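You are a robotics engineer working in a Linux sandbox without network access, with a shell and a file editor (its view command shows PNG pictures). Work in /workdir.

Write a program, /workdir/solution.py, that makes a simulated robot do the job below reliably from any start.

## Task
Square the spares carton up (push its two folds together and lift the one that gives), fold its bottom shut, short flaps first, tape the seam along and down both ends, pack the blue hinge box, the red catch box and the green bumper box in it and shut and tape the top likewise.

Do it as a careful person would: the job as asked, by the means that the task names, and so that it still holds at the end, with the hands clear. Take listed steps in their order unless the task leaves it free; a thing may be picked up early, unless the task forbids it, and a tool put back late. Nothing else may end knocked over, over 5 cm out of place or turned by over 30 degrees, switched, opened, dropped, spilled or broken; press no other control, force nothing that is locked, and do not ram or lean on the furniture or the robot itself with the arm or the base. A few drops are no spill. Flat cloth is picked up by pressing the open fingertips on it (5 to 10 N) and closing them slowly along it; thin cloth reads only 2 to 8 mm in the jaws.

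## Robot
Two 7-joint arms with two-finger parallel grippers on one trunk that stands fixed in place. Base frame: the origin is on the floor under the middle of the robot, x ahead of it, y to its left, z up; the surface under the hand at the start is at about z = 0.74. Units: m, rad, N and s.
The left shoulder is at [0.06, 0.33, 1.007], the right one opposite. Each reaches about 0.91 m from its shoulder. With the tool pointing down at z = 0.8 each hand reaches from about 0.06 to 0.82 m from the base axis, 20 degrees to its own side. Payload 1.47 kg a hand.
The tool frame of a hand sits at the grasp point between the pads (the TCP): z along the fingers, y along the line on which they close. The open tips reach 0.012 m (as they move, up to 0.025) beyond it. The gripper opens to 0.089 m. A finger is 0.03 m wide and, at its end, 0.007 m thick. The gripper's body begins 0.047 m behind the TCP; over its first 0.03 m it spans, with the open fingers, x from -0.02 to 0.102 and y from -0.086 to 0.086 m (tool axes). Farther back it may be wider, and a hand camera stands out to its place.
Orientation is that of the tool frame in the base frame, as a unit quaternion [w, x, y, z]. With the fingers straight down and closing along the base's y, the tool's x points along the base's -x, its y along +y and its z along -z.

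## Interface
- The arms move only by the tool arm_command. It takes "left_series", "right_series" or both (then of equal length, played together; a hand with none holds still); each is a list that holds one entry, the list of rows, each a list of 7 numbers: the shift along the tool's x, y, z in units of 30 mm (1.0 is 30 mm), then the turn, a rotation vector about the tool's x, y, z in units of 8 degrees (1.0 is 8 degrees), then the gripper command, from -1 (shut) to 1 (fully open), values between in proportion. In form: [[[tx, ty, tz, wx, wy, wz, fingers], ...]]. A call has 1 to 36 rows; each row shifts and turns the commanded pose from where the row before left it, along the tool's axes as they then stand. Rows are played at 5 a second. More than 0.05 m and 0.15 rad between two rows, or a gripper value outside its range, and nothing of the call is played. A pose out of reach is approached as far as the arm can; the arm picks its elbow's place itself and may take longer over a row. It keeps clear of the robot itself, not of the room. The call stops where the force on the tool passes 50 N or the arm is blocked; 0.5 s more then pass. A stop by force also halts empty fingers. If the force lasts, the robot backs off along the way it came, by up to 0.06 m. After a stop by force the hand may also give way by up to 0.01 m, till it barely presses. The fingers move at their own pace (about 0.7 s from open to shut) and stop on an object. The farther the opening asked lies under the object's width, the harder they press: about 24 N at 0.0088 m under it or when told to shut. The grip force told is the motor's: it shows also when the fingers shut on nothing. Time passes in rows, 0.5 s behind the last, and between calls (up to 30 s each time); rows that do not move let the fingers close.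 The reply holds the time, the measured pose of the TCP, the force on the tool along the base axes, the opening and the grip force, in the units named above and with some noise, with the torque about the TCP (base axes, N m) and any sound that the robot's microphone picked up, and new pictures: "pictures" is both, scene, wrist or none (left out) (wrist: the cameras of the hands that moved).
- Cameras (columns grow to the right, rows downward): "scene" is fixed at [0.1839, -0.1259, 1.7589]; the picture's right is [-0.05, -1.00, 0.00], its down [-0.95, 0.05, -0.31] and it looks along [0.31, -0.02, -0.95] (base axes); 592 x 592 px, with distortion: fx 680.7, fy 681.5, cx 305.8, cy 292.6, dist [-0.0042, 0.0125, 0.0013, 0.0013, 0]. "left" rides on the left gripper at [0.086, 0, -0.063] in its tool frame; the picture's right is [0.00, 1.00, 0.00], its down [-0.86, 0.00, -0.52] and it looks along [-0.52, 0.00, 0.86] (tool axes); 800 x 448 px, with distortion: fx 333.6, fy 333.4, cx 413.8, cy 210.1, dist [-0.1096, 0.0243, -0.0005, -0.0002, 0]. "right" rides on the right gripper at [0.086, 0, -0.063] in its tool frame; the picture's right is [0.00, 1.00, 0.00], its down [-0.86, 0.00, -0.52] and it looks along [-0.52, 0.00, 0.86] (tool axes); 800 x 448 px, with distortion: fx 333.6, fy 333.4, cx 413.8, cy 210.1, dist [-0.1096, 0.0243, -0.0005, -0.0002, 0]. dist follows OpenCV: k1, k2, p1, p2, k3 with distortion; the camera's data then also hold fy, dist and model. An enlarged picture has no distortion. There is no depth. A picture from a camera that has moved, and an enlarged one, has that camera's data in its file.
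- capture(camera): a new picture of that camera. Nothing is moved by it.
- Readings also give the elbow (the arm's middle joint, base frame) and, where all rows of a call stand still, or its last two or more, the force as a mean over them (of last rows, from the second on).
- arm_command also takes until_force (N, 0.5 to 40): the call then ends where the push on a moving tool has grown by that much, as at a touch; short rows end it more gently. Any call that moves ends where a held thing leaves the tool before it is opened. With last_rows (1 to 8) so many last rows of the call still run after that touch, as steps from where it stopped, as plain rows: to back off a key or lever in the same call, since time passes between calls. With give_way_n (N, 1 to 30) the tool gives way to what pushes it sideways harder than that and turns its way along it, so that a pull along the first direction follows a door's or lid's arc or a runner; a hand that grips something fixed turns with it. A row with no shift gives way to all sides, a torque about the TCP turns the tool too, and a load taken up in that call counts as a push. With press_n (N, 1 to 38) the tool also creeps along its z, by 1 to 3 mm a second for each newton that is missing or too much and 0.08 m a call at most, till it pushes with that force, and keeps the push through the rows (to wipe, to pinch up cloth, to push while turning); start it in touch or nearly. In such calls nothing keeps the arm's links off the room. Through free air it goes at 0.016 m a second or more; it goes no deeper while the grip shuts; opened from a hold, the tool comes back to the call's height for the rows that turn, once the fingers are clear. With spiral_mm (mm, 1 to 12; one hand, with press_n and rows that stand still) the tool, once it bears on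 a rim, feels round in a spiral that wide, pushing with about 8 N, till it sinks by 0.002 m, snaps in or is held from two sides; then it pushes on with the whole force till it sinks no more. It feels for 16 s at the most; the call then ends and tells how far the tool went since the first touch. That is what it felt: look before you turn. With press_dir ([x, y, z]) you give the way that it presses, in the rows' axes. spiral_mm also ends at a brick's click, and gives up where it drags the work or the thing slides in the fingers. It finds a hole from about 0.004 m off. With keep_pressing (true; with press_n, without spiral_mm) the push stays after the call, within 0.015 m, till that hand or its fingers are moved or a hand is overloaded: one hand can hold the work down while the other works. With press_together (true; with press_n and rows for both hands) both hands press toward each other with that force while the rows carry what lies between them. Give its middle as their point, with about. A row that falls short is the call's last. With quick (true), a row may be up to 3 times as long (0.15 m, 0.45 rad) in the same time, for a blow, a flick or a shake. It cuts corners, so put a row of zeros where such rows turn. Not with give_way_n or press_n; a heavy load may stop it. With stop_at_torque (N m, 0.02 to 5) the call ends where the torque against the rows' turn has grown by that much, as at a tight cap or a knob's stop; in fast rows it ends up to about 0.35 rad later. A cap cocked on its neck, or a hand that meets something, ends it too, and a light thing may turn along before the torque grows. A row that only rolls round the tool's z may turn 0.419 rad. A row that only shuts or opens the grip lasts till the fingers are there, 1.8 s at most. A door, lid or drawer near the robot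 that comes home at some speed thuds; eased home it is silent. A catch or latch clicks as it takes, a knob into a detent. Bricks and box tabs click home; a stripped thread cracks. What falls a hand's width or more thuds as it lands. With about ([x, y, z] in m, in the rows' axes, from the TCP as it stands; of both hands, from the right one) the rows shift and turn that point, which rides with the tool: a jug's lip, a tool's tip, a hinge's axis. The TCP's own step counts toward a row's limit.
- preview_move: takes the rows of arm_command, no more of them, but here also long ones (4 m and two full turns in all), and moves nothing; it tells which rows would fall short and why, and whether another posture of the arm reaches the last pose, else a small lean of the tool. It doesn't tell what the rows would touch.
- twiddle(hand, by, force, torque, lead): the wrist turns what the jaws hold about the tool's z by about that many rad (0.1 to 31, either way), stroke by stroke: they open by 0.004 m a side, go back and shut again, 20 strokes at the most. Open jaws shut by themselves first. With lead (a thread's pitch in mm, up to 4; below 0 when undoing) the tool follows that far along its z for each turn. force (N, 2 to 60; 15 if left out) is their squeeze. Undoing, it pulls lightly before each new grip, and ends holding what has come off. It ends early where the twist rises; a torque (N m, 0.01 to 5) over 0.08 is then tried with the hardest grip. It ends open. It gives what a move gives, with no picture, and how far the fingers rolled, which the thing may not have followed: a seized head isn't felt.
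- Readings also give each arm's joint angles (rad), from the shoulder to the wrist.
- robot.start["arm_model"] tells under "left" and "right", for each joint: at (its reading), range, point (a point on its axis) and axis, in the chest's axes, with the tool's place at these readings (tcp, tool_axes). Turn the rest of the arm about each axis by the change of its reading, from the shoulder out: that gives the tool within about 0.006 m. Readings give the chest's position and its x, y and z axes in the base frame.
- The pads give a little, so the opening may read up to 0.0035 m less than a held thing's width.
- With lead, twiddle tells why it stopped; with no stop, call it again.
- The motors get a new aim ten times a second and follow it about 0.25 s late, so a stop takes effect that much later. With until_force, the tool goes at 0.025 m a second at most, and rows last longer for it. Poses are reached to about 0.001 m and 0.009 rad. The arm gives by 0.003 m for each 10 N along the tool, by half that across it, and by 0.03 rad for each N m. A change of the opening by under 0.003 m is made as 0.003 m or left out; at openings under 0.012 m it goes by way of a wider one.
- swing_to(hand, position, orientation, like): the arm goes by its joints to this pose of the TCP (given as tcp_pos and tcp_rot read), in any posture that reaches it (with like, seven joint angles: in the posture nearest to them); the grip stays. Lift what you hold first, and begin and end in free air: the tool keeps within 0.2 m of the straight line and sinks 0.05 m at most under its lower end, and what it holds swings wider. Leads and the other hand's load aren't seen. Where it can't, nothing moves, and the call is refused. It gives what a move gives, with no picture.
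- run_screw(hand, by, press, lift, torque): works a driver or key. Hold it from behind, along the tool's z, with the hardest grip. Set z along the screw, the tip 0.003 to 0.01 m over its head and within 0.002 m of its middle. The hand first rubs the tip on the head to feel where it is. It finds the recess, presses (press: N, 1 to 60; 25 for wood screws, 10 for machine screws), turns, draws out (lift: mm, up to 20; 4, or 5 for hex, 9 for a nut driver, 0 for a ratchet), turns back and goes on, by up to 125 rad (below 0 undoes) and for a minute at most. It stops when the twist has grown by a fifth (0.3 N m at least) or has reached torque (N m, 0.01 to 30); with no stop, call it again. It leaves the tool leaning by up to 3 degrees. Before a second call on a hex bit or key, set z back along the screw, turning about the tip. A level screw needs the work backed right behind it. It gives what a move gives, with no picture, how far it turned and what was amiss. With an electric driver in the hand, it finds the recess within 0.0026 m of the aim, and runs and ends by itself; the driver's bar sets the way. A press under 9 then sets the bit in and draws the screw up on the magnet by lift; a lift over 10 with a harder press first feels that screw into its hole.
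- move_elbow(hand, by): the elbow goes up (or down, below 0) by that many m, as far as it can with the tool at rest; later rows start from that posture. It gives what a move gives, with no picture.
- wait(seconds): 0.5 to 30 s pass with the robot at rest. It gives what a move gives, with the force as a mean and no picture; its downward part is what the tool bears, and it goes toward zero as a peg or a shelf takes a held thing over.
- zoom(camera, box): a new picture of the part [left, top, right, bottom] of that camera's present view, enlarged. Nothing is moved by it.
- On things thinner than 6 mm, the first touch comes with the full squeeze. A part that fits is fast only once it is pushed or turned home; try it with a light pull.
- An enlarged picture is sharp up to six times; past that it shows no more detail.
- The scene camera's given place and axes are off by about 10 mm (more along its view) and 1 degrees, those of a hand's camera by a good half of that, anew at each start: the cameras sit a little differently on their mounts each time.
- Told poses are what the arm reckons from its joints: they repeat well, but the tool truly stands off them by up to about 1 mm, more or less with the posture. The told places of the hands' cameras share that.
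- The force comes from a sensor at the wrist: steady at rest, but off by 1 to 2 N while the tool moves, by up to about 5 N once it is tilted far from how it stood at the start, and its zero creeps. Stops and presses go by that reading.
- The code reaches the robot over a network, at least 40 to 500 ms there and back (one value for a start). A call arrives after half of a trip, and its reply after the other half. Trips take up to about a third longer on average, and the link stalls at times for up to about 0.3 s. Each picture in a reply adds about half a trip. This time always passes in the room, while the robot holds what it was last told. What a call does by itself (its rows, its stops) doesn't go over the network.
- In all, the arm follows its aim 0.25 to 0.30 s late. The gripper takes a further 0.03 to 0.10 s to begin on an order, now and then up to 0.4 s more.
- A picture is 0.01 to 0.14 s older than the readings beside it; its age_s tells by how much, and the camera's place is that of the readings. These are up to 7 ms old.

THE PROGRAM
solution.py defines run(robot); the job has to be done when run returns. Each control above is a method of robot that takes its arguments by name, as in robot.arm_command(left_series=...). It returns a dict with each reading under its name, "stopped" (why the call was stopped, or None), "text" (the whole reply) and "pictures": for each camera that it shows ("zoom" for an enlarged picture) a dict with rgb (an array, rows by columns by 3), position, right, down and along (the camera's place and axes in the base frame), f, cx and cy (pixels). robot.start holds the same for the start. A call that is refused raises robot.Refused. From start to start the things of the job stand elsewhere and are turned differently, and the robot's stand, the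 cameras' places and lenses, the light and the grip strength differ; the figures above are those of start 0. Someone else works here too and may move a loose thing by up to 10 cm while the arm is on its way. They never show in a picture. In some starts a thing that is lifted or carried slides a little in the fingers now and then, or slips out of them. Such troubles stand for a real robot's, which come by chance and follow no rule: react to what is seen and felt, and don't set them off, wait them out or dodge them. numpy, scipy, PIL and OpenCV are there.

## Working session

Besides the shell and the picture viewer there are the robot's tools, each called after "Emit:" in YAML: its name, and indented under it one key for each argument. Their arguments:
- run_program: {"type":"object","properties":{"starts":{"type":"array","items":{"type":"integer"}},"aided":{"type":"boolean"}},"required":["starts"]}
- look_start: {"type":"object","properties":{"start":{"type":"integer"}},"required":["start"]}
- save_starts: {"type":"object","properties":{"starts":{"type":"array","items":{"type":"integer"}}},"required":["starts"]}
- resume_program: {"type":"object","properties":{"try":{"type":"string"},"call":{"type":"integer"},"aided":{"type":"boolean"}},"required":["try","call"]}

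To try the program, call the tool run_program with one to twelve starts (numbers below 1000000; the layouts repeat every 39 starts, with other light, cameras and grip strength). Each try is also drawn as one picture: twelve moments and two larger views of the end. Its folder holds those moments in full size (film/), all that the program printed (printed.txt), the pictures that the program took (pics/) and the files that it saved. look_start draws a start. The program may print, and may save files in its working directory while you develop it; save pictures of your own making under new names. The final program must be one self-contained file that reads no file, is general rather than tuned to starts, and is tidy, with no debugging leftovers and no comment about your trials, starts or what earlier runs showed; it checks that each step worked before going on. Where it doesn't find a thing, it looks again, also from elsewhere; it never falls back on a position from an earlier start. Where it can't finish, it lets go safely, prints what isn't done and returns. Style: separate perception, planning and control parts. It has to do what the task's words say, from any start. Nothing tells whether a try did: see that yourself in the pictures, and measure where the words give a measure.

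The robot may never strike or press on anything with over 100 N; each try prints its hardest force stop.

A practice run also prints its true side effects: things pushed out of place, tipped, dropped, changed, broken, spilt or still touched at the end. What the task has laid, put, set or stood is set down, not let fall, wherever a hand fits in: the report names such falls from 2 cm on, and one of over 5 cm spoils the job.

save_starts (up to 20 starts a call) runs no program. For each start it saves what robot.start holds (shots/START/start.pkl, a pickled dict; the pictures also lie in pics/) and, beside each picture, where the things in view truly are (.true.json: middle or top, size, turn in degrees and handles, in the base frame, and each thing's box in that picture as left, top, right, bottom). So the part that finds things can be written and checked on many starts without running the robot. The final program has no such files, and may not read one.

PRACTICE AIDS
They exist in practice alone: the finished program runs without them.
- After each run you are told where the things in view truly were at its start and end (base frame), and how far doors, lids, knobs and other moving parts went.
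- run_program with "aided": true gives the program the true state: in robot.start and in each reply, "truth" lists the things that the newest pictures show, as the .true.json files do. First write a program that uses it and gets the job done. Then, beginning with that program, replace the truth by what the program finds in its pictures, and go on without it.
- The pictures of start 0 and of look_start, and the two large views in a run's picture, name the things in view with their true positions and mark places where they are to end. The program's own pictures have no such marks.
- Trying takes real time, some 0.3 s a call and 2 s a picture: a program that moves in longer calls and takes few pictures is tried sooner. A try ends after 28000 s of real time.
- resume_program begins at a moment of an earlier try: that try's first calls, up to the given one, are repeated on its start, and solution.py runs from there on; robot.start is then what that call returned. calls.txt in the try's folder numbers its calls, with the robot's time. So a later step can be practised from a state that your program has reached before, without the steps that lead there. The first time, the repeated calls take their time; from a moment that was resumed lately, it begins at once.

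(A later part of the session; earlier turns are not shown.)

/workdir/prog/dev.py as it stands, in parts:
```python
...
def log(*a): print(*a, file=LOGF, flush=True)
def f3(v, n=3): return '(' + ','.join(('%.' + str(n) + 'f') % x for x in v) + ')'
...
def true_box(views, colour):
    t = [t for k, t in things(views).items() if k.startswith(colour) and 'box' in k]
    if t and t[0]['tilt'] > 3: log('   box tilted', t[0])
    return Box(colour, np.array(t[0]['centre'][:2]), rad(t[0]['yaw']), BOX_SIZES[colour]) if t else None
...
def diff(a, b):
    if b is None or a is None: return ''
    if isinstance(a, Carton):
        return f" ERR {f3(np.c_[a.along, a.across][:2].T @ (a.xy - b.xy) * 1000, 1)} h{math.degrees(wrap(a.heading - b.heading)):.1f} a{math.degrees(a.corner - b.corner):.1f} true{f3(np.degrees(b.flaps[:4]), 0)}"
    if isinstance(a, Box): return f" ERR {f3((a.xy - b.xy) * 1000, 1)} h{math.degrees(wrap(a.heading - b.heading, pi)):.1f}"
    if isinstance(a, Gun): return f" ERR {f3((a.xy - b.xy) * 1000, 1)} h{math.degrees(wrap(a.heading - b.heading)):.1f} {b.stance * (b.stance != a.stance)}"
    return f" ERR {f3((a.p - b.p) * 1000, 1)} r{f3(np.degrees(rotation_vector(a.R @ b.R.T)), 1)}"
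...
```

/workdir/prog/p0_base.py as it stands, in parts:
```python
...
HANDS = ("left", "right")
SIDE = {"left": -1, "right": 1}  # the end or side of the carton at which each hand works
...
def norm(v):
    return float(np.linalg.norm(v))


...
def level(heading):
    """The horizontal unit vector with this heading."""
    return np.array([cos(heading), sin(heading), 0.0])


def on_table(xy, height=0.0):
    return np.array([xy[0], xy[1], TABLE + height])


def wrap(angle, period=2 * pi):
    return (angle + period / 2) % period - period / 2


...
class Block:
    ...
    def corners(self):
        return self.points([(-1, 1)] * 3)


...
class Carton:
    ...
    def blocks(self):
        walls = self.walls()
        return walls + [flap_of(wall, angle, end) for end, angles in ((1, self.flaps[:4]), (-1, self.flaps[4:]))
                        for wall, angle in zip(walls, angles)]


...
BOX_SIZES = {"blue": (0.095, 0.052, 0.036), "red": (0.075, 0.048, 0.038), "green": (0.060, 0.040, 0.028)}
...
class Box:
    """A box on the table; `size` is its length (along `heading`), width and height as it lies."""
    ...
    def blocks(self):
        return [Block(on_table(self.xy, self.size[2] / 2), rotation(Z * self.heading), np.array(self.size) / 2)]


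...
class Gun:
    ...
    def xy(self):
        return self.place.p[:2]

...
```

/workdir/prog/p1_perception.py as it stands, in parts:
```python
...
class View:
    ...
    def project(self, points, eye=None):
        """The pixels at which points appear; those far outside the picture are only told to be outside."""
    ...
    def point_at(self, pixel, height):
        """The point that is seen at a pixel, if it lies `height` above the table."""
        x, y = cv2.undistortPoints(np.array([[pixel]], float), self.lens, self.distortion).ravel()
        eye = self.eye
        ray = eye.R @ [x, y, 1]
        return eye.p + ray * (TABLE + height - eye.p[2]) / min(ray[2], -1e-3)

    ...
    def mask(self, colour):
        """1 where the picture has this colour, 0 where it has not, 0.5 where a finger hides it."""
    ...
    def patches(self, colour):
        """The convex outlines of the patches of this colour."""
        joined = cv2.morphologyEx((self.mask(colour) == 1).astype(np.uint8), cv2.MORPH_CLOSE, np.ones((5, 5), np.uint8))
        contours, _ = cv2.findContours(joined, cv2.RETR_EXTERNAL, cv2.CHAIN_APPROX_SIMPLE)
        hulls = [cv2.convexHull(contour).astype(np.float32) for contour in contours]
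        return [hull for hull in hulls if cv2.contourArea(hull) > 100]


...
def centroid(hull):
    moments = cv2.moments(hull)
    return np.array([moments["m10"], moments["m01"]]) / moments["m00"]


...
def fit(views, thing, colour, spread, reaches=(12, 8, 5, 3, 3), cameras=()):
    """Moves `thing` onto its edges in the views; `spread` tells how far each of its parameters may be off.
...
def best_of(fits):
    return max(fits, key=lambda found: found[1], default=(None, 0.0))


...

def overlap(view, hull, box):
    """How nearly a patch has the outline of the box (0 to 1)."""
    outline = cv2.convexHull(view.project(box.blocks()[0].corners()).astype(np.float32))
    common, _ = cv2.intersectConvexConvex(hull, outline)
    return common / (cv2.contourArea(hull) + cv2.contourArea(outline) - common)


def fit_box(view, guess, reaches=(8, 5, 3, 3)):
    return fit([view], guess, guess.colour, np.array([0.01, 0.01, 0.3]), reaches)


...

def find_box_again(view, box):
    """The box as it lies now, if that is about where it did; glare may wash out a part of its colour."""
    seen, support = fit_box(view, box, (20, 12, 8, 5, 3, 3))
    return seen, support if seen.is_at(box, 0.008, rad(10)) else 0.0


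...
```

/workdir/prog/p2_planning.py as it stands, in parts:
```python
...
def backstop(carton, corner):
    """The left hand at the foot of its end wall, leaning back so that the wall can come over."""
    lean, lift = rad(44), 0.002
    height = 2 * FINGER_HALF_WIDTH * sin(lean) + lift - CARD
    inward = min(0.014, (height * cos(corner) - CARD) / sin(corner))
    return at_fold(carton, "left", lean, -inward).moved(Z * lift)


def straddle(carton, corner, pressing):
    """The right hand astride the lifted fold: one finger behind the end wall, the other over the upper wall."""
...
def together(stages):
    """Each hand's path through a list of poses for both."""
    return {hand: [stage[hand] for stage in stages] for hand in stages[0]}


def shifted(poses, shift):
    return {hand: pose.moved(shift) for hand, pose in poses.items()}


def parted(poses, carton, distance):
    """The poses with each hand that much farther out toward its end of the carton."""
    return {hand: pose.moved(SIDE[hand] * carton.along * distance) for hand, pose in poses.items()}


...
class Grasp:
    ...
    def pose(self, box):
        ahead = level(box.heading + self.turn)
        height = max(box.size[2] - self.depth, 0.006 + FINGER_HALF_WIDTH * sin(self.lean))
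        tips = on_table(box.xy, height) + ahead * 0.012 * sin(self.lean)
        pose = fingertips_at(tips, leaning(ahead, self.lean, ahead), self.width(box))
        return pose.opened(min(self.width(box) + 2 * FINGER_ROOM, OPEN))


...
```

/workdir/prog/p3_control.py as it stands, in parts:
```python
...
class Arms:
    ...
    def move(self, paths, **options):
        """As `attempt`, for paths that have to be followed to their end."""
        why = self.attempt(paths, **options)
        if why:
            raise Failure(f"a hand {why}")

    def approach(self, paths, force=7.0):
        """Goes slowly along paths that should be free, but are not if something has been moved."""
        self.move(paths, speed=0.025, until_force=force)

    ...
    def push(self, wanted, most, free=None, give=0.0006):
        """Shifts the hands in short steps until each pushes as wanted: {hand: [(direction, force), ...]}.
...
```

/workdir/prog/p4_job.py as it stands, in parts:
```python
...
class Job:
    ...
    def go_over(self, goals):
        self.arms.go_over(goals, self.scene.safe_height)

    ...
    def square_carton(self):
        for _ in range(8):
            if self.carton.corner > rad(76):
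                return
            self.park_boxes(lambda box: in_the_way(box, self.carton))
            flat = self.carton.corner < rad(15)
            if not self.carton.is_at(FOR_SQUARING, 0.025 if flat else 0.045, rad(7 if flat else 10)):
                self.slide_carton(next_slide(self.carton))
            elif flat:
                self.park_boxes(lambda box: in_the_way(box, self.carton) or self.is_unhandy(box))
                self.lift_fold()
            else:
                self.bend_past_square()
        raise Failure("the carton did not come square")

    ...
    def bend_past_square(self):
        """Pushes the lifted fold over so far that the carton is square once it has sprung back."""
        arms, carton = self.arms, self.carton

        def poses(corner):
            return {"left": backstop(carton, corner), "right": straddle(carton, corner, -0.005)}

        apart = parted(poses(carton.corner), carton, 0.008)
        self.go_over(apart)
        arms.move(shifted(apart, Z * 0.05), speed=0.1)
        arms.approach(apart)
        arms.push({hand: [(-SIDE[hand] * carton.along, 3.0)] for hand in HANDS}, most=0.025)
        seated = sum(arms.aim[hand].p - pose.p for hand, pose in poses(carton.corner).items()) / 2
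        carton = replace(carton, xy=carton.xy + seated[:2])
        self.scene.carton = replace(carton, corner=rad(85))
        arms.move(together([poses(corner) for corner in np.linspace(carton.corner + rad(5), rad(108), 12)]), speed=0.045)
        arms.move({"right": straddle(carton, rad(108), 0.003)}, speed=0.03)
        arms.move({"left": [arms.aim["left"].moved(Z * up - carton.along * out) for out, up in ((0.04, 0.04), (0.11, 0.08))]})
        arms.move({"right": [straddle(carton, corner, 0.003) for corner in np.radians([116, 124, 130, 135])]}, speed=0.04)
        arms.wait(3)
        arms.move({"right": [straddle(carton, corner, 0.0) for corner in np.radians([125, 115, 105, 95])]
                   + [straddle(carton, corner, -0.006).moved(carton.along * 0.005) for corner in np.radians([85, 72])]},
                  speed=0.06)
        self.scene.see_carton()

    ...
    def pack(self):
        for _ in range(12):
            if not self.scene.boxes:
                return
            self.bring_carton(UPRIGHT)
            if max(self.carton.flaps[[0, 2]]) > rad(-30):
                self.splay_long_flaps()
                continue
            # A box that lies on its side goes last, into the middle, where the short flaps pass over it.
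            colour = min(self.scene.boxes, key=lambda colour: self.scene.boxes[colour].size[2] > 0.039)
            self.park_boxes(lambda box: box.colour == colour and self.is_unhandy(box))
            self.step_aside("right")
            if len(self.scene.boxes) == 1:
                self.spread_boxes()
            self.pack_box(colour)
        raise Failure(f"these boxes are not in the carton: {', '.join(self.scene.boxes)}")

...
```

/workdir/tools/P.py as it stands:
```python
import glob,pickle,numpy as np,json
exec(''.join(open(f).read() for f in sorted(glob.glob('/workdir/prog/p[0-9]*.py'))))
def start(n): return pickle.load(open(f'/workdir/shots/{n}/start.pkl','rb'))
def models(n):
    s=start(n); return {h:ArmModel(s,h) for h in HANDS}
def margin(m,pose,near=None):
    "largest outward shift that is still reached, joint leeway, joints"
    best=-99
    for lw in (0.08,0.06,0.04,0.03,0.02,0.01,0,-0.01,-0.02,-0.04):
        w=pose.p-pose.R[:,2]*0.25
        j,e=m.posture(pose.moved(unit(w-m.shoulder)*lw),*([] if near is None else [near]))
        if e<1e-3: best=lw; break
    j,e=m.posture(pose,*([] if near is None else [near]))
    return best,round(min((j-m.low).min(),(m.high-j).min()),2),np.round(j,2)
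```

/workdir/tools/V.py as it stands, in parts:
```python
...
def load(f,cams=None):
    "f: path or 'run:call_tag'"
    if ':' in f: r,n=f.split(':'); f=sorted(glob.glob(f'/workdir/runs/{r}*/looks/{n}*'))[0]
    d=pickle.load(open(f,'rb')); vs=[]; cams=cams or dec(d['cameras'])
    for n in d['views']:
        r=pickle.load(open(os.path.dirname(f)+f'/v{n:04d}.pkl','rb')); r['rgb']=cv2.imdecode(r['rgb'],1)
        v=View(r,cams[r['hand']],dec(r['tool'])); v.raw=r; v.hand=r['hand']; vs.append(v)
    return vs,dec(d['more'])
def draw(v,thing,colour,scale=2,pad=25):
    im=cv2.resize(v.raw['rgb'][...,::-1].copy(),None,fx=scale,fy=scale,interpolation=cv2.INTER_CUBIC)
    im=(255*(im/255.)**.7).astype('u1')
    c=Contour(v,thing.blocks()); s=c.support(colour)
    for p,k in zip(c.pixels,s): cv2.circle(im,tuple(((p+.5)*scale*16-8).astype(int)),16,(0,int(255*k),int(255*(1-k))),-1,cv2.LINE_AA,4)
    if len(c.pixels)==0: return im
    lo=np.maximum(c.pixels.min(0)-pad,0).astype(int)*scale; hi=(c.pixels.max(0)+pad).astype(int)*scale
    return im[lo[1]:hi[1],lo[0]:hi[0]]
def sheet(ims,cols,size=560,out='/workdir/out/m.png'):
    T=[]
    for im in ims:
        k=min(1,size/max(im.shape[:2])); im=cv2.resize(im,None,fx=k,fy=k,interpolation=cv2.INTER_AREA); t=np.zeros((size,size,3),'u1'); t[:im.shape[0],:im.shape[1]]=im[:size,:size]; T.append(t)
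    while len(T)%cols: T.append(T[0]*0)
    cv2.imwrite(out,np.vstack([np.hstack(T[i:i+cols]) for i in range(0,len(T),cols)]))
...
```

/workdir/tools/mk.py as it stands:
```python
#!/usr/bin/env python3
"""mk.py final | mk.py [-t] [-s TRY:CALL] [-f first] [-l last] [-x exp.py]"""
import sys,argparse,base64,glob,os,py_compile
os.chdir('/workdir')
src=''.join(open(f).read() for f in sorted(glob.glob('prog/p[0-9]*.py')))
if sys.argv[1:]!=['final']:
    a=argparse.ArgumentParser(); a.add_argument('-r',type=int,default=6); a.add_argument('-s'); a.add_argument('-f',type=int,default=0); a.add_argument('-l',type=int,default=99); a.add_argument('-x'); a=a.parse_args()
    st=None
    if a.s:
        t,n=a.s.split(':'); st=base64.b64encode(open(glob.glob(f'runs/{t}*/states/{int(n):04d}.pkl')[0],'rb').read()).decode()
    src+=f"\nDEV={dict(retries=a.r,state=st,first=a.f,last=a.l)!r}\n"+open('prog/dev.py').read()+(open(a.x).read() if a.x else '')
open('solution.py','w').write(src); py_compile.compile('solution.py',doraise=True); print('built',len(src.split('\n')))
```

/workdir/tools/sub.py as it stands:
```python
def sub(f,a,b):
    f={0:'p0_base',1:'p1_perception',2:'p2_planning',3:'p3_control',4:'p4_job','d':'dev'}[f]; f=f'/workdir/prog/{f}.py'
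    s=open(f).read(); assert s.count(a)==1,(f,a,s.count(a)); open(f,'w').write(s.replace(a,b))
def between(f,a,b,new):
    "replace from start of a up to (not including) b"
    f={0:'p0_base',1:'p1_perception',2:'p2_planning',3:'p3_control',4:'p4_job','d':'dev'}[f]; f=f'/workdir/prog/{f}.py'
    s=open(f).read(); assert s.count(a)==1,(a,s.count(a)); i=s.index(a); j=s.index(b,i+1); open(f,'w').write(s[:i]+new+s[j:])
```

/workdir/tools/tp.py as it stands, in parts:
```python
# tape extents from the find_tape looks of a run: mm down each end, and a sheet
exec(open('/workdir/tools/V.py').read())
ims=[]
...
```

Emit:
resume_program:
  try: "065_start97"
  call: 100
  aided: true

```text
start 97: the program ran to its end; ended at 212 s after 19 calls; force stops 0; side effects: spares carton right is still touched; spares carton left is still touched; picture: runs/067_start97/film.png
truly, at the start (base frame, m): spares carton middle [0.545, -0.115, 0.742], turned -34.0 degrees; blue hinge box middle [0.546, 0.154, 0.758], turned -118.0 degrees; spares carton inside top [0.52, -0.151, 0.813], turned -34.0 degrees; red catch box middle [0.798, -0.006, 0.759], turned -126.0 degrees; green bumper box middle [0.606, 0.307, 0.754], turned -145.0 degrees; spares carton left bottom flap middle [0.473, -0.166, 0.748], turned to 0.0 degrees (shut 90.0, open 0.0); spares carton front bottom flap middle [0.496, -0.186, 0.742], turned to 0.0 degrees (shut 90.0, open 0.0); spares carton left wall middle [0.52, -0.098, 0.748], turned to 2.0 degrees (shut 90.0, open 0.0); spares carton left top flap middle [0.566, -0.029, 0.748], turned to 0.0 degrees (shut 90.0, open 0.0); spares carton back bottom flap middle [0.612, -0.265, 0.751], turned to 0.0 degrees (shut 90.0, open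 0.0); spares carton front top flap middle [0.593, -0.043, 0.742], turned to 0.0 degrees (shut 90.0, open 0.0); spares carton back wall middle [0.66, -0.193, 0.751], turned to 178.0 degrees (shut 90.0, open 0.0); spares carton back top flap middle [0.709, -0.122, 0.751], turned to 0.0 degrees (shut 90.0, open 0.0); spares carton right top flap middle [0.732, -0.142, 0.744], turned to -0.0 degrees (shut 90.0, open 0.0)
truly, at the end (base frame, m): spares carton middle [0.526, -0.033, 0.742], turned -109.0 degrees; blue hinge box middle [0.48, 0.31, 0.758], turned -170.0 degrees; spares carton inside top [0.484, -0.019, 0.813], turned -109.0 degrees; red catch box middle [0.688, 0.208, 0.759], turned -80.0 degrees; green bumper box middle [0.606, 0.307, 0.754], turned -145.0 degrees; spares carton right wall middle [0.472, -0.192, 0.764], turned to 18.6 degrees (shut 90.0, open 0.0); spares carton left wall middle [0.537, -0.001, 0.768], turned to 18.6 degrees (shut 90.0, open 0.0); spares carton back wall middle [0.484, -0.159, 0.79], turned to 161.4 degrees (shut 90.0, open 0.0); spares carton right bottom flap middle [0.394, -0.165, 0.764], turned to 0.0 degrees (shut 90.0, open 0.0); spares carton right top flap middle [0.551, -0.218, 0.764], turned to -0.0 degrees (shut 90.0, open 0.0); spares carton left bottom flap middle [0.459, 0.025, 0.768], turned to 0.0 degrees (shut 90.0, open 0.0); spares carton left top flap middle [0.615, -0.028, 0.768], turned to 0.3 degrees (shut 90.0, open 0.0); spares carton back bottom flap middle [0.402, -0.131, 0.79], turned to 0.4 degrees (shut 90.0, open 0.0); spares carton back top flap middle [0.565, -0.187, 0.79], turned to 0.0 degrees (shut 90.0, open 0.0); spares carton front bottom flap middle [0.444, -0.006, 0.742], turned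 to 0.1 degrees (shut 90.0, open 0.0); spares carton front top flap middle [0.608, -0.061, 0.742], turned to 0.2 degrees (shut 90.0, open 0.0)
truly, parts that move: spares carton left bottom flap turns from 90 (shut) to 0 (open) degrees: 0 at the start, 0 to 0 on the way, 0 at the end; spares carton front bottom flap turns from 90 (shut) to 0 (open) degrees: 0 at the start, 0 to 0.1 on the way, 0.1 at the end; spares carton left wall turns from 90 (shut) to 0 (open) degrees: 2 at the start, 2 to 24.8 on the way, 18.6 at the end; spares carton left top flap turns from 90 (shut) to 0 (open) degrees: 0 at the start, 0 to 0.3 on the way, 0.3 at the end; spares carton back bottom flap turns from 90 (shut) to 0 (open) degrees: 0 at the start, 0 to 0.4 on the way, 0.4 at the end; spares carton front top flap turns from 90 (shut) to 0 (open) degrees: 0 at the start, 0 to 0.2 on the way, 0.2 at the end; spares carton back wall turns from 90 (shut) to 0 (open) degrees: 178 at the start, 155.2 to 178 on the way, 161.4 at the end; spares carton back top flap turns from 90 (shut) to 0 (open) degrees: 0 at the start, 0 to 0 on the way, 0 at the end
finished @119
```

```bash
cd /workdir; cut -c1-260 runs/067*/log.txt; ls runs/067*/pics | grep png
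```

```text
    [('', '(0.001,0.001,0.002)', -1, 0), ('right wall', '(0.164,0.001,0.031)', 24.8, -1)]
[102] 201s x10 |l F(-0.2,-0.5,0.1) |r F(0.1,0.3,0.2)
    [('', '(0.001,0.001,0.002)', -1, 0), ('right wall', '(0.164,0.001,0.031)', 24.8, -1)]
[104] 203s x9 |l F(-0.2,-0.3,0.0) |r F(0.3,0.0,0.3)
    [('', '(0.001,0.001,0.002)', -1, 0), ('right wall', '(0.164,0.001,0.031)', 24.8, -1)]
[106] 206s x12 |l F(-0.4,-0.0,0.2) |r F(0.4,0.1,0.3)
    [('', '(-0.005,0.000,0.002)', -1, 0), ('right wall', '(0.162,0.001,0.024)', 18.2, -1)]
[110] 208s x2 |l F(-0.5,-0.5,0.2) |r F(0.5,-0.2,0.4)
    [('', '(-0.008,0.000,0.002)', -1, 0), ('right wall', '(0.159,0.001,0.024)', 18.2, -1)]
[112] 209s x2 |l F(-2.7,-0.3,0.5) |r F(2.7,-0.5,0.6)
    [('', '(-0.008,0.000,0.002)', -1, 0), ('right wall', '(0.159,0.001,0.024)', 18.2, -1)]
[114] 210s x2 |l F(-4.1,-0.6,2.0) e(-2,-1,1) |r F(4.7,-0.1,1.0) e(2,0,1)
    [('', '(-0.008,0.000,0.002)', -1, 0), ('right wall', '(0.159,0.001,0.024)', 18.4, -1)]
[116] 211s x2 |l F(-5.9,-0.2,1.7) e(-4,-0,1) |r F(8.1,-0.1,2.0) e(3,0,2) g66.5
    [('', '(-0.009,0.000,0.002)', -1, 0), ('right wall', '(0.159,0.001,0.024)', 18.6, -1)]
FINISHED
end @119 cpu 1
125_right.png
126_scene.png
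128_scene.png
130_scene.png
132_scene.png
133_right.png
134_left.png
136_scene.png
138_scene.png
140_scene.png
142_scene.png
143_right.png
144_left.png
```

```bash
cd /workdir; python3 - <<'EOF'
exec(open('/workdir/tools/sub.py').read())
sub(4,'''        apart = parted(poses(carton.corner), carton, 0.008)
        self.go_over(apart)
        arms.move(shifted(apart, Z * 0.05), speed=0.1)
        arms.approach(apart)
''','''        apart = parted(poses(carton.corner), carton, 0.022)  # the right fingertip passes the overhanging fold
        self.go_over(apart)
        arms.move(shifted(apart, Z * 0.05), speed=0.1)
        arms.approach(together([apart, parted(apart, carton, -0.018)]))
''')
sub(2,'inward = min(0.014,','inward = min(0.019,')
sub(4,'''        for _ in range(8):
            if self.carton.corner > rad(76):''','''        for _ in range(12):
            if self.carton.corner > rad(76):''')
EOF
cat > exp/bend.py <<'EOF'
def experiment(job):
    arms, carton = job.arms, job.carton
    def poses(corner):
        return {"left": backstop(carton, corner), "right": straddle(carton, corner, -0.005)}
    def tr():
        r = arms.robot.capture(camera='scene')
        log('   ', [(t['name'][14:], f3(np.c_[carton.along, carton.across, Z].T @ (np.array(t['centre']) - on_table(carton.xy))), round(t.get('now', -1), 1), round(t.get('tilt', -1))) for t in r['truth'] if t['name'].endswith(('right wall', 'carton'))])
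    apart = parted(poses(carton.corner), carton, 0.022)
    job.go_over(apart)
    arms.move(shifted(apart, Z * 0.05), speed=0.1)
    arms.approach(together([apart, parted(apart, carton, -0.018)])); tr()
    arms.push({hand: [(-SIDE[hand] * carton.along, 3.0)] for hand in HANDS}, most=0.025)
    seated = sum(arms.aim[hand].p - pose.p for hand, pose in poses(carton.corner).items()) / 2
    log('seated', [f3(np.c_[carton.along, carton.across, Z].T @ (arms.aim[hand].p - pose.p) * 1000, 1) for hand, pose in poses(carton.corner).items()])
    carton = replace(carton, xy=carton.xy + seated[:2])
    tr()
    for corner in np.linspace(carton.corner + rad(5), rad(108), 12):
        log('corner', round(math.degrees(corner)))
        arms.move(poses(corner), speed=0.045, hold=0); tr()
EOF
python3 tools/mk.py -r 3 -s 065_start97:100 -x exp/bend.py
```

```text
built 2184
```

Emit:
resume_program:
  try: "065_start97"
  call: 100
  aided: true

```text
start 97: the program ran to its end; ended at 229 s after 36 calls; force stops 0; side effects: spares carton right is still touched; spares carton left is still touched; picture: runs/068_start97/film.png
truly, at the start (base frame, m): spares carton middle [0.545, -0.115, 0.742], turned -34.0 degrees; blue hinge box middle [0.546, 0.154, 0.758], turned -118.0 degrees; spares carton inside top [0.52, -0.151, 0.813], turned -34.0 degrees; red catch box middle [0.798, -0.006, 0.759], turned -126.0 degrees; green bumper box middle [0.606, 0.307, 0.754], turned -145.0 degrees; spares carton left bottom flap middle [0.473, -0.166, 0.748], turned to 0.0 degrees (shut 90.0, open 0.0); spares carton front bottom flap middle [0.496, -0.186, 0.742], turned to 0.0 degrees (shut 90.0, open 0.0); spares carton left wall middle [0.52, -0.098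, 0.748], turned to 2.0 degrees (shut 90.0, open 0.0); spares carton left top flap middle [0.566, -0.029, 0.748], turned to 0.0 degrees (shut 90.0, open 0.0); spares carton back bottom flap middle [0.612, -0.265, 0.751], turned to 0.0 degrees (shut 90.0, open 0.0); spares carton front top flap middle [0.593, -0.043, 0.742], turned to 0.0 degrees (shut 90.0, open 0.0); spares carton back wall middle [0.66, -0.193, 0.751], turned to 178.0 degrees (shut 90.0, open 0.0); spares carton back top flap middle [0.709, -0.122, 0.751], turned to 0.0 degrees (shut 90.0, open 0.0); spares carton right top flap middle [0.732, -0.142, 0.744], turned to -0.0 degrees (shut 90.0, open 0.0)
truly, at the end (base frame, m): spares carton middle [0.526, -0.037, 0.743], turned -108.0 degrees; blue hinge box middle [0.48, 0.31, 0.758], turned -170.0 degrees; spares carton inside top [0.483, -0.023, 0.815], turned -108.0 degrees; red catch box middle [0.688, 0.208, 0.759], turned -80.0 degrees; green bumper box middle [0.606, 0.307, 0.754], turned -145.0 degrees; spares carton left wall middle [0.564, 0.078, 0.812], turned to 105.9 degrees (shut 90.0, open 0.0); spares carton right wall middle [0.5, -0.115, 0.813], turned to 105.9 degrees (shut 90.0, open 0.0); spares carton back wall middle [0.538, 0.0, 0.882], turned to 74.1 degrees (shut 90.0, open 0.0); spares carton left top flap middle [0.642, 0.052, 0.812], turned to 0.3 degrees (shut 90.0, open 0.0); spares carton left bottom flap middle [0.485, 0.104, 0.812], turned to 0.0 degrees (shut 90.0, open 0.0); spares carton right bottom flap middle [0.421, -0.089, 0.813], turned to 0.0 degrees (shut 90.0, open 0.0); spares carton right top flap middle [0.578, -0.141, 0.813], turned to -0.0 degrees (shut 90.0, open 0.0); spares carton back bottom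 flap middle [0.456, 0.027, 0.881], turned to 0.4 degrees (shut 90.0, open 0.0); spares carton back top flap middle [0.62, -0.028, 0.882], turned to 0.0 degrees (shut 90.0, open 0.0); spares carton front top flap middle [0.608, -0.064, 0.744], turned to 0.1 degrees (shut 90.0, open 0.0); spares carton front bottom flap middle [0.444, -0.01, 0.743], turned to 0.1 degrees (shut 90.0, open 0.0)
truly, parts that move: spares carton left bottom flap turns from 90 (shut) to 0 (open) degrees: 0 at the start, 0 to 0 on the way, 0 at the end; spares carton front bottom flap turns from 90 (shut) to 0 (open) degrees: 0 at the start, 0 to 0.1 on the way, 0.1 at the end; spares carton left wall turns from 90 (shut) to 0 (open) degrees: 2 at the start, 2 to 105.9 on the way, 105.9 at the end; spares carton left top flap turns from 90 (shut) to 0 (open) degrees: 0 at the start, 0 to 0.3 on the way, 0.3 at the end; spares carton back bottom flap turns from 90 (shut) to 0 (open) degrees: 0 at the start, 0 to 0.4 on the way, 0.4 at the end; spares carton front top flap turns from 90 (shut) to 0 (open) degrees: 0 at the start, 0 to 0.2 on the way, 0.1 at the end; spares carton back wall turns from 90 (shut) to 0 (open) degrees: 178 at the start, 74.1 to 178 on the way, 74.1 at the end; spares carton back top flap turns from 90 (shut) to 0 (open) degrees: 0 at the start, 0 to 0 on the way, 0 at the end
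finished @136
```

```bash
cd /workdir; cut -c1-260 runs/068*/log.txt
```

```text
[101] 200s x10 |l F(-0.2,-0.2,0.1) |r F(0.1,-0.2,0.2)
[102] 203s x9 |l F(-0.3,-0.2,0.0) |r F(0.1,0.3,0.0)
[103] 206s x16 |l F(-0.5,0.3,0.2) |r F(0.6,-0.1,0.3)
    [('', '(0.001,0.001,0.002)', -1, 0), ('right wall', '(0.164,0.001,0.031)', 24.6, -1)]
[105] 208s x2 |l F(-1.7,0.5,0.1) |r F(1.6,-0.1,0.2)
[106] 209s x2 |l F(-3.1,-0.8,1.5) |r F(1.5,0.1,0.1)
[107] 210s x2 |l F(-2.9,-0.2,1.7) |r F(1.3,0.2,0.0)
[108] 211s x2 |l F(-2.8,-0.2,1.8) |r F(1.5,-0.1,0.1)
[109] 212s x2 |l F(-2.7,-0.3,1.9) |r F(2.0,-0.0,0.1)
[110] 213s x2 |l F(-2.6,-0.1,1.8) |r F(2.7,0.5,0.2)
seated ['(-1.1,0.0,0.0)', '(-3.8,0.0,0.0)']
    [('', '(0.004,0.001,0.002)', -1, 0), ('right wall', '(0.167,0.001,0.035)', 27.7, -1)]
corner 30
[112] 214s x2 |l F(-1.4,0.4,2.2) |r F(1.4,0.5,-0.2)
    [('', '(0.004,0.001,0.002)', -1, 0), ('right wall', '(0.165,0.002,0.040)', 32.1, -1)]
corner 37
[114] 215s x2 |l F(-2.3,-0.8,1.1) |r F(1.6,0.2,-0.2)
    [('', '(0.004,0.001,0.003)', -1, 0), ('right wall', '(0.160,0.001,0.048)', 38.4, -1)]
corner 44
[116] 216s x2 |l F(-0.6,-0.4,0.9) |r F(1.2,0.4,-0.1)
    [('', '(-0.000,0.001,0.005)', -1, 2), ('right wall', '(0.152,0.001,0.057)', 42.0, -1)]
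corner 51
[118] 217s x2 |l F(-1.1,-1.0,3.1) |r F(2.5,0.4,0.4)
    [('', '(-0.001,0.001,0.006)', -1, 2), ('right wall', '(0.146,0.001,0.064)', 47.6, -1)]
corner 58
[120] 219s x2 |l F(-1.3,-0.3,2.5) |r F(2.0,0.3,0.4)
    [('', '(-0.002,0.001,0.010)', -1, 5), ('right wall', '(0.139,0.002,0.076)', 50.1, -1)]
corner 65
[122] 220s x2 |l F(-2.2,-0.6,2.7) |r F(3.1,0.4,1.2)
    [('', '(-0.002,0.001,0.010)', -1, 5), ('right wall', '(0.132,0.002,0.080)', 57.5, -1)]
corner 72
[124] 221s x2 |l F(-2.4,-0.2,3.1) |r F(4.9,0.4,1.7) e(1,-0,1) g66.8
    [('', '(-0.003,0.001,0.010)', -1, 5), ('right wall', '(0.124,0.002,0.085)', 62.5, -1)]
corner 80
[126] 223s x2 |l F(-3.7,-0.9,3.2) e(-2,1,1) |r F(5.7,-0.0,3.3) e(1,0,2) g67.9
    [('', '(-0.005,0.002,0.011)', -1, 5), ('right wall', '(0.116,0.003,0.088)', 69.0, -1)]
corner 87
[128] 224s x2 |l F(-4.5,-0.1,2.3) e(-3,1,1) |r F(6.1,-0.0,4.5) e(1,0,3) g68.8
    [('', '(-0.006,0.001,0.010)', -1, 5), ('right wall', '(0.106,0.003,0.090)', 76.5, -1)]
corner 94
[130] 226s x2 |l F(-4.3,-0.7,3.0) e(-3,1,0) |r F(5.3,0.0,5.2) e(1,0,4) g70.1
    [('', '(-0.006,0.001,0.010)', -1, 5), ('right wall', '(0.098,0.003,0.090)', 84.2, -1)]
corner 101
[132] 227s x2 |l F(-2.9,-0.5,0.1) e(-1,0,-1) |r F(2.5,-0.2,0.6)
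    [('', '(-0.002,0.000,0.003)', -1, 1), ('right wall', '(0.088,0.002,0.076)', 98.3, -1)]
corner 108
[134] 228s x2 |l F(-2.3,-0.3,-1.2) e(2,0,-1) |r F(2.1,-0.0,0.4) e(8,-1,4) !! stopped in row 1 (right hand): the held thing left the tool
[135] 229s x2 |l F(-2.1,-0.5,-1.1) |r F(2.2,0.0,0.7)
    [('', '(-0.002,0.001,0.003)', -1, 0), ('right wall', '(0.080,0.002,0.073)', 105.9, -1)]
FINISHED
end @136 cpu 1
```

```bash
cd /workdir; sed -i 's/"right": straddle(carton, corner, -0.005)}/"right": straddle(carton, corner, np.interp(corner, [rad(35), rad(65)], [-0.005, 0.003]))}/' exp/bend.py; python3 tools/mk.py -r 3 -s 065_start97:100 -x exp/bend.py
```

```text
built 2184
```

Emit:
resume_program:
  try: "065_start97"
  call: 100
  aided: true

```text
start 97: the program ran to its end; ended at 228 s after 35 calls; force stops 0; side effects: spares carton right is still touched; spares carton back is still touched; spares carton left is still touched; picture: runs/069_start97/film.png
truly, at the start (base frame, m): spares carton middle [0.545, -0.115, 0.742], turned -34.0 degrees; blue hinge box middle [0.546, 0.154, 0.758], turned -118.0 degrees; spares carton inside top [0.52, -0.151, 0.813], turned -34.0 degrees; red catch box middle [0.798, -0.006, 0.759], turned -126.0 degrees; green bumper box middle [0.606, 0.307, 0.754], turned -145.0 degrees; spares carton left bottom flap middle [0.473, -0.166, 0.748], turned to 0.0 degrees (shut 90.0, open 0.0); spares carton front bottom flap middle [0.496, -0.186, 0.742], turned to 0.0 degrees (shut 90.0, open 0.0); spares carton left wall middle [0.52, -0.098, 0.748], turned to 2.0 degrees (shut 90.0, open 0.0); spares carton left top flap middle [0.566, -0.029, 0.748], turned to 0.0 degrees (shut 90.0, open 0.0);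 spares carton back bottom flap middle [0.612, -0.265, 0.751], turned to 0.0 degrees (shut 90.0, open 0.0); spares carton front top flap middle [0.593, -0.043, 0.742], turned to 0.0 degrees (shut 90.0, open 0.0); spares carton back wall middle [0.66, -0.193, 0.751], turned to 178.0 degrees (shut 90.0, open 0.0); spares carton back top flap middle [0.709, -0.122, 0.751], turned to 0.0 degrees (shut 90.0, open 0.0); spares carton right top flap middle [0.732, -0.142, 0.744], turned to -0.0 degrees (shut 90.0, open 0.0)
truly, at the end (base frame, m): spares carton middle [0.526, -0.036, 0.742], turned -108.0 degrees; blue hinge box middle [0.48, 0.31, 0.758], turned -170.0 degrees; spares carton inside top [0.484, -0.022, 0.814], turned -108.0 degrees; red catch box middle [0.688, 0.208, 0.759], turned -80.0 degrees; green bumper box middle [0.606, 0.307, 0.754], turned -145.0 degrees; spares carton left wall middle [0.564, 0.078, 0.811], turned to 105.6 degrees (shut 90.0, open 0.0); spares carton right wall middle [0.5, -0.115, 0.812], turned to 105.6 degrees (shut 90.0, open 0.0); spares carton back wall middle [0.538, -0.001, 0.88], turned to 74.4 degrees (shut 90.0, open 0.0); spares carton left top flap middle [0.642, 0.052, 0.811], turned to 0.3 degrees (shut 90.0, open 0.0); spares carton left bottom flap middle [0.486, 0.104, 0.811], turned to 0.0 degrees (shut 90.0, open 0.0); spares carton right bottom flap middle [0.421, -0.089, 0.811], turned to 0.0 degrees (shut 90.0, open 0.0); spares carton right top flap middle [0.578, -0.141, 0.811], turned to -0.0 degrees (shut 90.0, open 0.0); spares carton back bottom flap middle [0.456, 0.027, 0.88], turned to 0.4 degrees (shut 90.0, open 0.0); spares carton back top flap middle [0.62, -0.028, 0.88], turned to 0.0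 degrees (shut 90.0, open 0.0); spares carton front top flap middle [0.608, -0.064, 0.742], turned to 0.1 degrees (shut 90.0, open 0.0); spares carton front bottom flap middle [0.444, -0.009, 0.742], turned to 0.1 degrees (shut 90.0, open 0.0)
truly, parts that move: spares carton left bottom flap turns from 90 (shut) to 0 (open) degrees: 0 at the start, 0 to 0 on the way, 0 at the end; spares carton front bottom flap turns from 90 (shut) to 0 (open) degrees: 0 at the start, 0 to 0.1 on the way, 0.1 at the end; spares carton left wall turns from 90 (shut) to 0 (open) degrees: 2 at the start, 2 to 105.6 on the way, 105.6 at the end; spares carton left top flap turns from 90 (shut) to 0 (open) degrees: 0 at the start, 0 to 0.3 on the way, 0.3 at the end; spares carton back bottom flap turns from 90 (shut) to 0 (open) degrees: 0 at the start, 0 to 0.4 on the way, 0.4 at the end; spares carton front top flap turns from 90 (shut) to 0 (open) degrees: 0 at the start, 0 to 0.2 on the way, 0.1 at the end; spares carton back wall turns from 90 (shut) to 0 (open) degrees: 178 at the start, 74.4 to 178 on the way, 74.4 at the end; spares carton back top flap turns from 90 (shut) to 0 (open) degrees: 0 at the start, 0 to 0 on the way, 0 at the end
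finished @135
```

```bash
cd /workdir; cut -c1-260 runs/069*/log.txt | tail -n +11
```

```text
seated ['(0.5,0.0,0.0)', '(-4.1,0.0,0.0)']
    [('', '(0.003,0.001,0.002)', -1, 0), ('right wall', '(0.166,0.001,0.034)', 27.5, -1)]
corner 30
[112] 214s x2 |l F(-0.3,-0.2,0.7) |r F(0.6,0.1,-0.1)
    [('', '(0.004,0.001,0.003)', -1, 1), ('right wall', '(0.164,0.001,0.041)', 31.1, -1)]
corner 37
[114] 215s x2 |l F(-1.5,-0.3,0.4) |r F(1.6,0.5,0.0)
    [('', '(0.003,0.001,0.002)', -1, 0), ('right wall', '(0.159,0.001,0.047)', 38.2, -1)]
corner 44
[116] 216s x2 |l F(-1.0,-0.1,1.1) e(-1,1,0) |r F(1.1,0.6,-0.1)
    [('', '(-0.001,0.001,0.004)', -1, 1), ('right wall', '(0.150,0.001,0.055)', 42.6, -1)]
corner 51
[118] 218s x2 |l F(-1.4,-0.4,2.7) e(-1,1,1) |r F(2.1,0.5,0.2)
    [('', '(-0.002,0.001,0.002)', -1, 0), ('right wall', '(0.144,0.001,0.058)', 50.4, -1)]
corner 58
[120] 219s x2 |l F(-1.7,-0.8,2.8) e(-2,0,1) |r F(3.2,0.3,1.1)
    [('', '(-0.003,0.000,0.002)', -1, 0), ('right wall', '(0.136,0.002,0.063)', 57.6, -1)]
corner 65
[122] 220s x2 |l F(-2.3,-0.6,2.7) e(-2,1,1) |r F(4.9,-0.5,3.9) e(1,1,2) g66.5
    [('', '(-0.003,0.001,0.002)', -1, 0), ('right wall', '(0.129,0.002,0.066)', 65.0, -1)]
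corner 72
[124] 222s x2 |l F(-2.3,-0.8,3.2) e(-2,1,1) |r F(4.4,0.2,1.9) e(1,1,1) g66.8
    [('', '(-0.003,0.001,0.002)', -1, 0), ('right wall', '(0.122,0.002,0.070)', 70.3, -1)]
corner 80
[126] 223s x2 |l F(-2.6,-0.9,3.0) e(-2,1,1) |r F(4.2,0.3,2.4) e(1,1,2) g66.8
    [('', '(-0.004,0.001,0.003)', -1, 1), ('right wall', '(0.113,0.002,0.073)', 76.7, -1)]
corner 87
[128] 224s x2 |l F(-2.8,-0.4,1.7) e(-3,1,1) |r F(3.8,0.3,2.9) e(0,1,2) g67.6
    [('', '(-0.004,0.001,0.002)', -1, 0), ('right wall', '(0.105,0.001,0.074)', 83.9, -1)]
corner 94
[130] 226s x2 |l F(-2.9,-0.5,1.3) e(-3,1,0) |r F(3.1,0.1,3.8) e(0,1,2) g67.2
    [('', '(-0.004,0.001,0.002)', -1, 0), ('right wall', '(0.097,0.002,0.074)', 90.8, -1)]
corner 101
[132] 227s x2 |l F(-2.7,0.5,-0.4) e(-2,1,-1) |r F(2.3,0.9,4.9) e(-1,1,3) g66.0
    [('', '(-0.004,0.001,0.002)', -1, 0), ('right wall', '(0.088,0.002,0.073)', 98.3, -1)]
corner 108
[134] 228s x2 |l F(-2.3,-0.3,-1.7) e(-2,-0,-1) |r F(1.2,-0.5,5.7) e(-1,1,4) g65.5
    [('', '(-0.004,0.001,0.002)', -1, 0), ('right wall', '(0.079,0.002,0.072)', 105.5, -1)]
FINISHED
end @135 cpu 1
```

```bash
cd /workdir; cat tools/V.py; ls runs/065_start97/looks | grep find_box_[0-9] | head -30
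```

```text
# offline perception test helpers
exec(open('/workdir/tools/P.py').read())
import time,sys,os
def f3(v, n=3): return '(' + ','.join(('%.' + str(n) + 'f') % x for x in v) + ')'
_d=open('/workdir/prog/dev.py').read()
exec(_d[_d.index('def show('):_d.index('class Spy')]+_d[_d.index('def things('):_d.index('SPY = None')]+_d[_d.index('def enc('):_d.index('def keep(')]+_d[_d.index('def diff('):_d.index('def watched(')])
from scipy.optimize import least_squares
log=print
def load(f,cams=None):
    "f: path or 'run:call_tag'"
    if ':' in f: r,n=f.split(':'); f=sorted(glob.glob(f'/workdir/runs/{r}*/looks/{n}*'))[0]
    d=pickle.load(open(f,'rb')); vs=[]; cams=cams or dec(d['cameras'])
    for n in d['views']:
        r=pickle.load(open(os.path.dirname(f)+f'/v{n:04d}.pkl','rb')); r['rgb']=cv2.imdecode(r['rgb'],1)
        v=View(r,cams[r['hand']],dec(r['tool'])); v.raw=r; v.hand=r['hand']; vs.append(v)
    return vs,dec(d['more'])
def draw(v,thing,colour,scale=2,pad=25):
    im=cv2.resize(v.raw['rgb'][...,::-1].copy(),None,fx=scale,fy=scale,interpolation=cv2.INTER_CUBIC)
    im=(255*(im/255.)**.7).astype('u1')
    c=Contour(v,thing.blocks()); s=c.support(colour)
    for p,k in zip(c.pixels,s): cv2.circle(im,tuple(((p+.5)*scale*16-8).astype(int)),16,(0,int(255*k),int(255*(1-k))),-1,cv2.LINE_AA,4)
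    if len(c.pixels)==0: return im
    lo=np.maximum(c.pixels.min(0)-pad,0).astype(int)*scale; hi=(c.pixels.max(0)+pad).astype(int)*scale
    return im[lo[1]:hi[1],lo[0]:hi[0]]
def sheet(ims,cols,size=560,out='/workdir/out/m.png'):
    T=[]
    for im in ims:
        k=min(1,size/max(im.shape[:2])); im=cv2.resize(im,None,fx=k,fy=k,interpolation=cv2.INTER_AREA); t=np.zeros((size,size,3),'u1'); t[:im.shape[0],:im.shape[1]]=im[:size,:size]; T.append(t)
    while len(T)%cols: T.append(T[0]*0)
    cv2.imwrite(out,np.vstack([np.hstack(T[i:i+cols]) for i in range(0,len(T),cols)]))
def err(c,t): 
    d=np.c_[t.along,t.across][:2].T@(c.xy-t.xy)*1000
    return f"d{f3(d,1)} h{math.degrees(wrap(c.heading-t.heading)):.1f} a{math.degrees(c.corner-t.corner):.1f}/{math.degrees(t.corner):.0f} fl{f3(np.degrees(c.flaps-t.flaps)[:4],0)}"
0012_find_box_10.pkl
0012_find_box_8.pkl
0012_find_box_9.pkl
0015_find_box_13.pkl
0018_find_box_16.pkl
0120_find_box_43.pkl
0127_find_box_46.pkl
0135_find_box_51.pkl
0224_find_box_75.pkl
0224_find_box_76.pkl
0224_find_box_77.pkl
0227_find_box_80.pkl
0230_find_box_83.pkl
0233_find_box_86.pkl
```

```bash
cd /workdir; cat > /tmp/g.py <<'EOF'
exec(open('/workdir/tools/V.py').read())
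ims=[]
for f in ['0012_find_box_10','0015_find_box_13','0018_find_box_16','0224_find_box_77','0233_find_box_86']:
    vs,m=load('065_start97:'+f); t=true_box(vs,'green')
    for v in vs:
        px=v.project(on_table(t.xy,.02))
        if 0<px[0]<800 and 0<px[1]<448:
            b,s=fit_box(v,t); hs=v.patches('green')
            print(f,v.hand,px.round(),round(s,2),[round(overlap(v,h,b),2) for h in hs], diff(b,t))
            a=draw(v,b,'green',3,12); lo=np.maximum(px-45,0).astype(int)
            k=cv2.resize((v.mask('green')[lo[1]:lo[1]+90,lo[0]:lo[0]+90]*255).astype('u1'),None,fx=2.5,fy=2.5)
            ims+=[a,cv2.cvtColor(k,cv2.COLOR_GRAY2BGR)]
sheet(ims,6,230)
EOF
python3 /tmp/g.py
```

```text
0012_find_box_10 left [324. 220.] 0.96 [0.43]  ERR (-0.4,2.1) h0.3
0012_find_box_10 right [  0. 216.] 0.91 [0.54]  ERR (0.7,1.6) h0.1
0012_find_box_10 right [290. 357.] 0.62 [0.22]  ERR (1.6,3.6) h0.0
0012_find_box_10 right [419. 404.] 0.88 [0.69]  ERR (0.2,7.7) h1.2
0015_find_box_13 left [323. 221.] 0.96 [0.41]  ERR (-0.3,2.1) h0.2
0018_find_box_16 left [326. 306.] 0.47 [0.15]  ERR (0.9,3.6) h0.1
0018_find_box_16 right [  7. 295.] 0.9 [0.64]  ERR (0.6,2.0) h0.1
0224_find_box_77 right [287. 297.] 0.78 [0.45]  ERR (-0.0,4.3) h1.2
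0224_find_box_77 left [320. 225.] 0.88 [0.36]  ERR (-0.3,2.5) h0.2
0233_find_box_86 left [320. 113.] 0.95 [0.64]  ERR (1.8,2.4) h0.6
```

View /workdir/out/m.png

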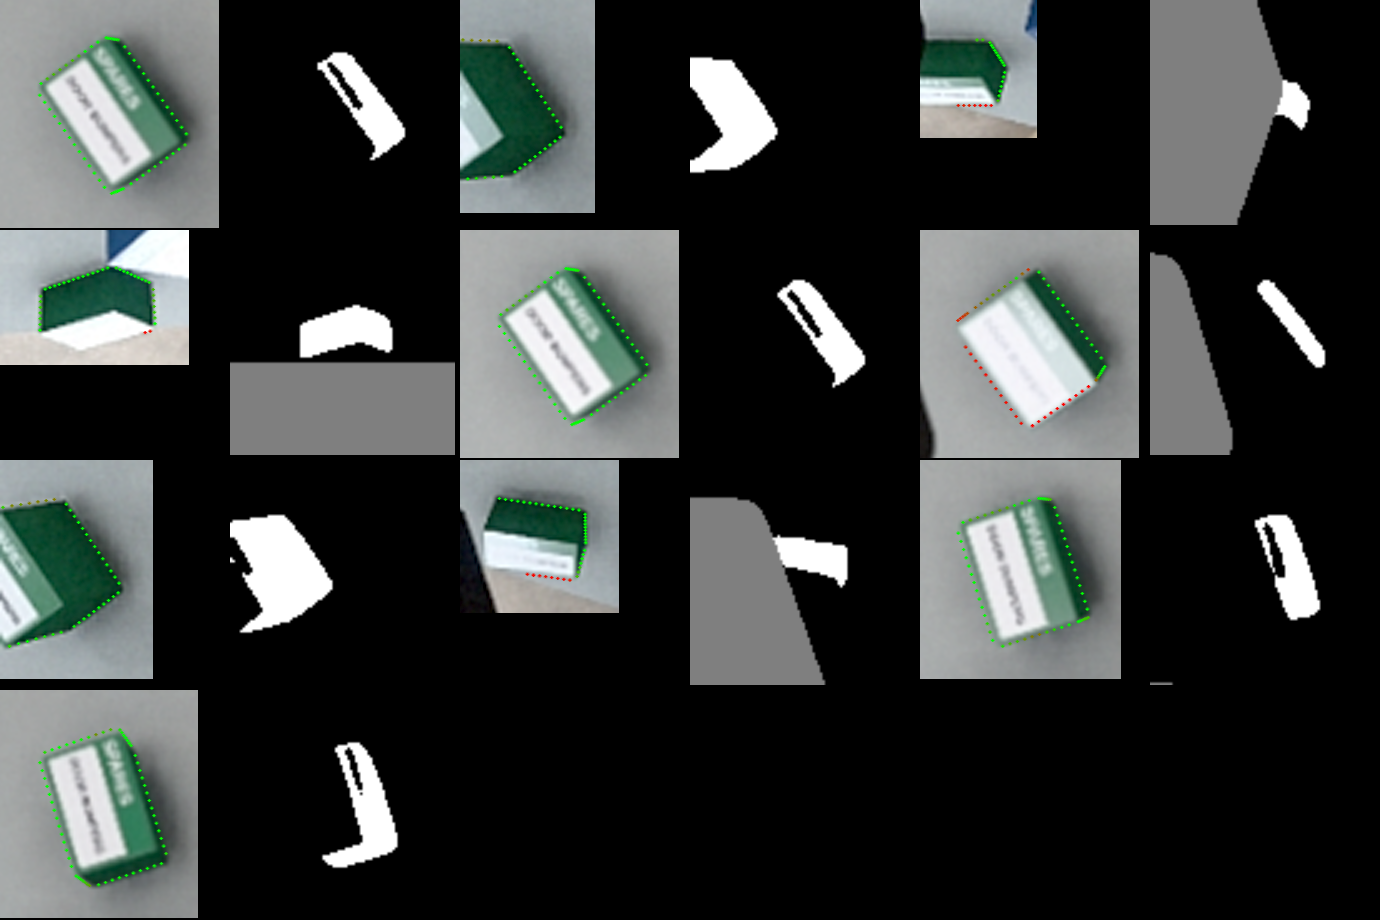

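```bash
cd /workdir; cat > /tmp/evb.py <<'EOF'
exec(open('/workdir/tools/V.py').read())
from multiprocessing import Pool
def one(f):
    try: vs,m=load(f)
    except Exception as e: return None
    colour,circ=m['args']; t=true_box(vs,colour); t0=time.time()
    b,s=find_box(vs,colour,circ)
    e=norm(b.xy-t.xy)*1000 if b and t else -1
    h=abs(math.degrees(wrap(b.heading-t.heading,pi))) if b and t else -1
    return f.split('/')[-3]+':'+f.split('/')[-1][:4],colour,len(vs),round(s,2),round(e,1),round(h,1),b and b.size!=BOX_SIZES[colour],t is not None,round(time.time()-t0,1)
fs=sorted(glob.glob('/workdir/runs/0[56]*/looks/*find_box_[0-9]*'))
R=[r for r in Pool(4).map(one,fs) if r]
print(len(R),'mean s',np.mean([r[3] for r in R]).round(2),'max t',max(r[-1] for r in R))
for r in R:
    if r[3]<.6 or r[4]>4 or r[5]>3 or r[6] or not r[7]: print(*r)
EOF
nproc; python3 /tmp/evb.py
python3 - <<'EOF'
exec(open('/workdir/tools/sub.py').read())
between(1,'def overlap(view, hull, box):','def fit_box(','''def overlap(view, hull, box):
    """The share of a patch that lies within the box's outline, and the share of the outline that it fills."""
    outline = cv2.convexHull(view.project(box.blocks()[0].corners()).astype(np.float32))
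    common, _ = cv2.intersectConvexConvex(hull, outline)
    return common / cv2.contourArea(hull), common / cv2.contourArea(outline)


''')
between(1,'def fit_box(','def find_box_again(','''def fit_box(view, guess):
    return fit([view], guess, guess.colour, np.array([0.01, 0.01, 0.3]), (20, 12, 8, 5, 3, 3))


def fit_box_to_patch(view, hull, colour, size):
    """The box that a patch belongs to; from above, its label leaves only a band of its colour."""
    middle = view.point_at(centroid(hull), size[2] / 2)[:2]
    guesses = [Box(colour, middle + level(heading + pi / 2)[:2] * size[1] * aside, heading, size)
               for heading in np.radians(np.arange(0, 180, 12)) for aside in (-0.28, 0.0, 0.28)]
    fits = []
    for guess in sorted(guesses, key=lambda guess: -np.prod(overlap(view, hull, guess)))[:6]:
        box, support = fit_box(view, guess)
        within, filled = overlap(view, hull, box)
        fits.append((box, support * within * min(1.0, 0.4 + filled) * (1.0 if size == BOX_SIZES[colour] else 0.7)))
    return best_of(fits)


def find_box(views, colour, passed_over):
    """The box of this colour on the table, whichever face it lies on, outside some circles (middle, radius)."""
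    length, width, height = BOX_SIZES[colour]
    patches = [(view, hull, view.point_at(centroid(hull), height / 2)[:2]) for view in views for hull in view.patches(colour)]
    return best_of(fit_box_to_patch(view, hull, colour, size) for view, hull, xy in patches
                   if 0.15 < xy[0] < 1.05 and -0.8 < xy[1] < 0.55
                   and all(norm(xy - middle) > radius for middle, radius in passed_over)
                   for size in ((length, width, height), (length, height, width), (width, height, length)))


''')
sub(1,'fit_box(view, box, (20, 12, 8, 5, 3, 3))','fit_box(view, box)')
EOF
echo; python3 /tmp/evb.py
```

```text
2
multiprocessing.pool.RemoteTraceback: 
"""
Traceback (most recent call last):
  File "/tmp/evb.py", line 6, in one
    colour,circ=m['args']; t=true_box(vs,colour); t0=time.time()
    ^^^^^^^^^^^
ValueError: not enough values to unpack (expected 2, got 0)
"""

The above exception was the direct cause of the following exception:

Traceback (most recent call last):
  File "/tmp/evb.py", line 12, in <module>
    R=[r for r in Pool(4).map(one,fs) if r]
                  ~~~~~~~~~~~^^^^^^^^
ValueError: not enough values to unpack (expected 2, got 0)
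multiprocessing.pool.RemoteTraceback: 
"""
Traceback (most recent call last):
  File "/tmp/evb.py", line 6, in one
    colour,circ=m['args']; t=true_box(vs,colour); t0=time.time()
    ^^^^^^^^^^^
ValueError: not enough values to unpack (expected 2, got 0)
"""

The above exception was the direct cause of the following exception:

Traceback (most recent call last):
  File "/tmp/evb.py", line 12, in <module>
    R=[r for r in Pool(4).map(one,fs) if r]
                  ~~~~~~~~~~~^^^^^^^^
ValueError: not enough values to unpack (expected 2, got 0)
```

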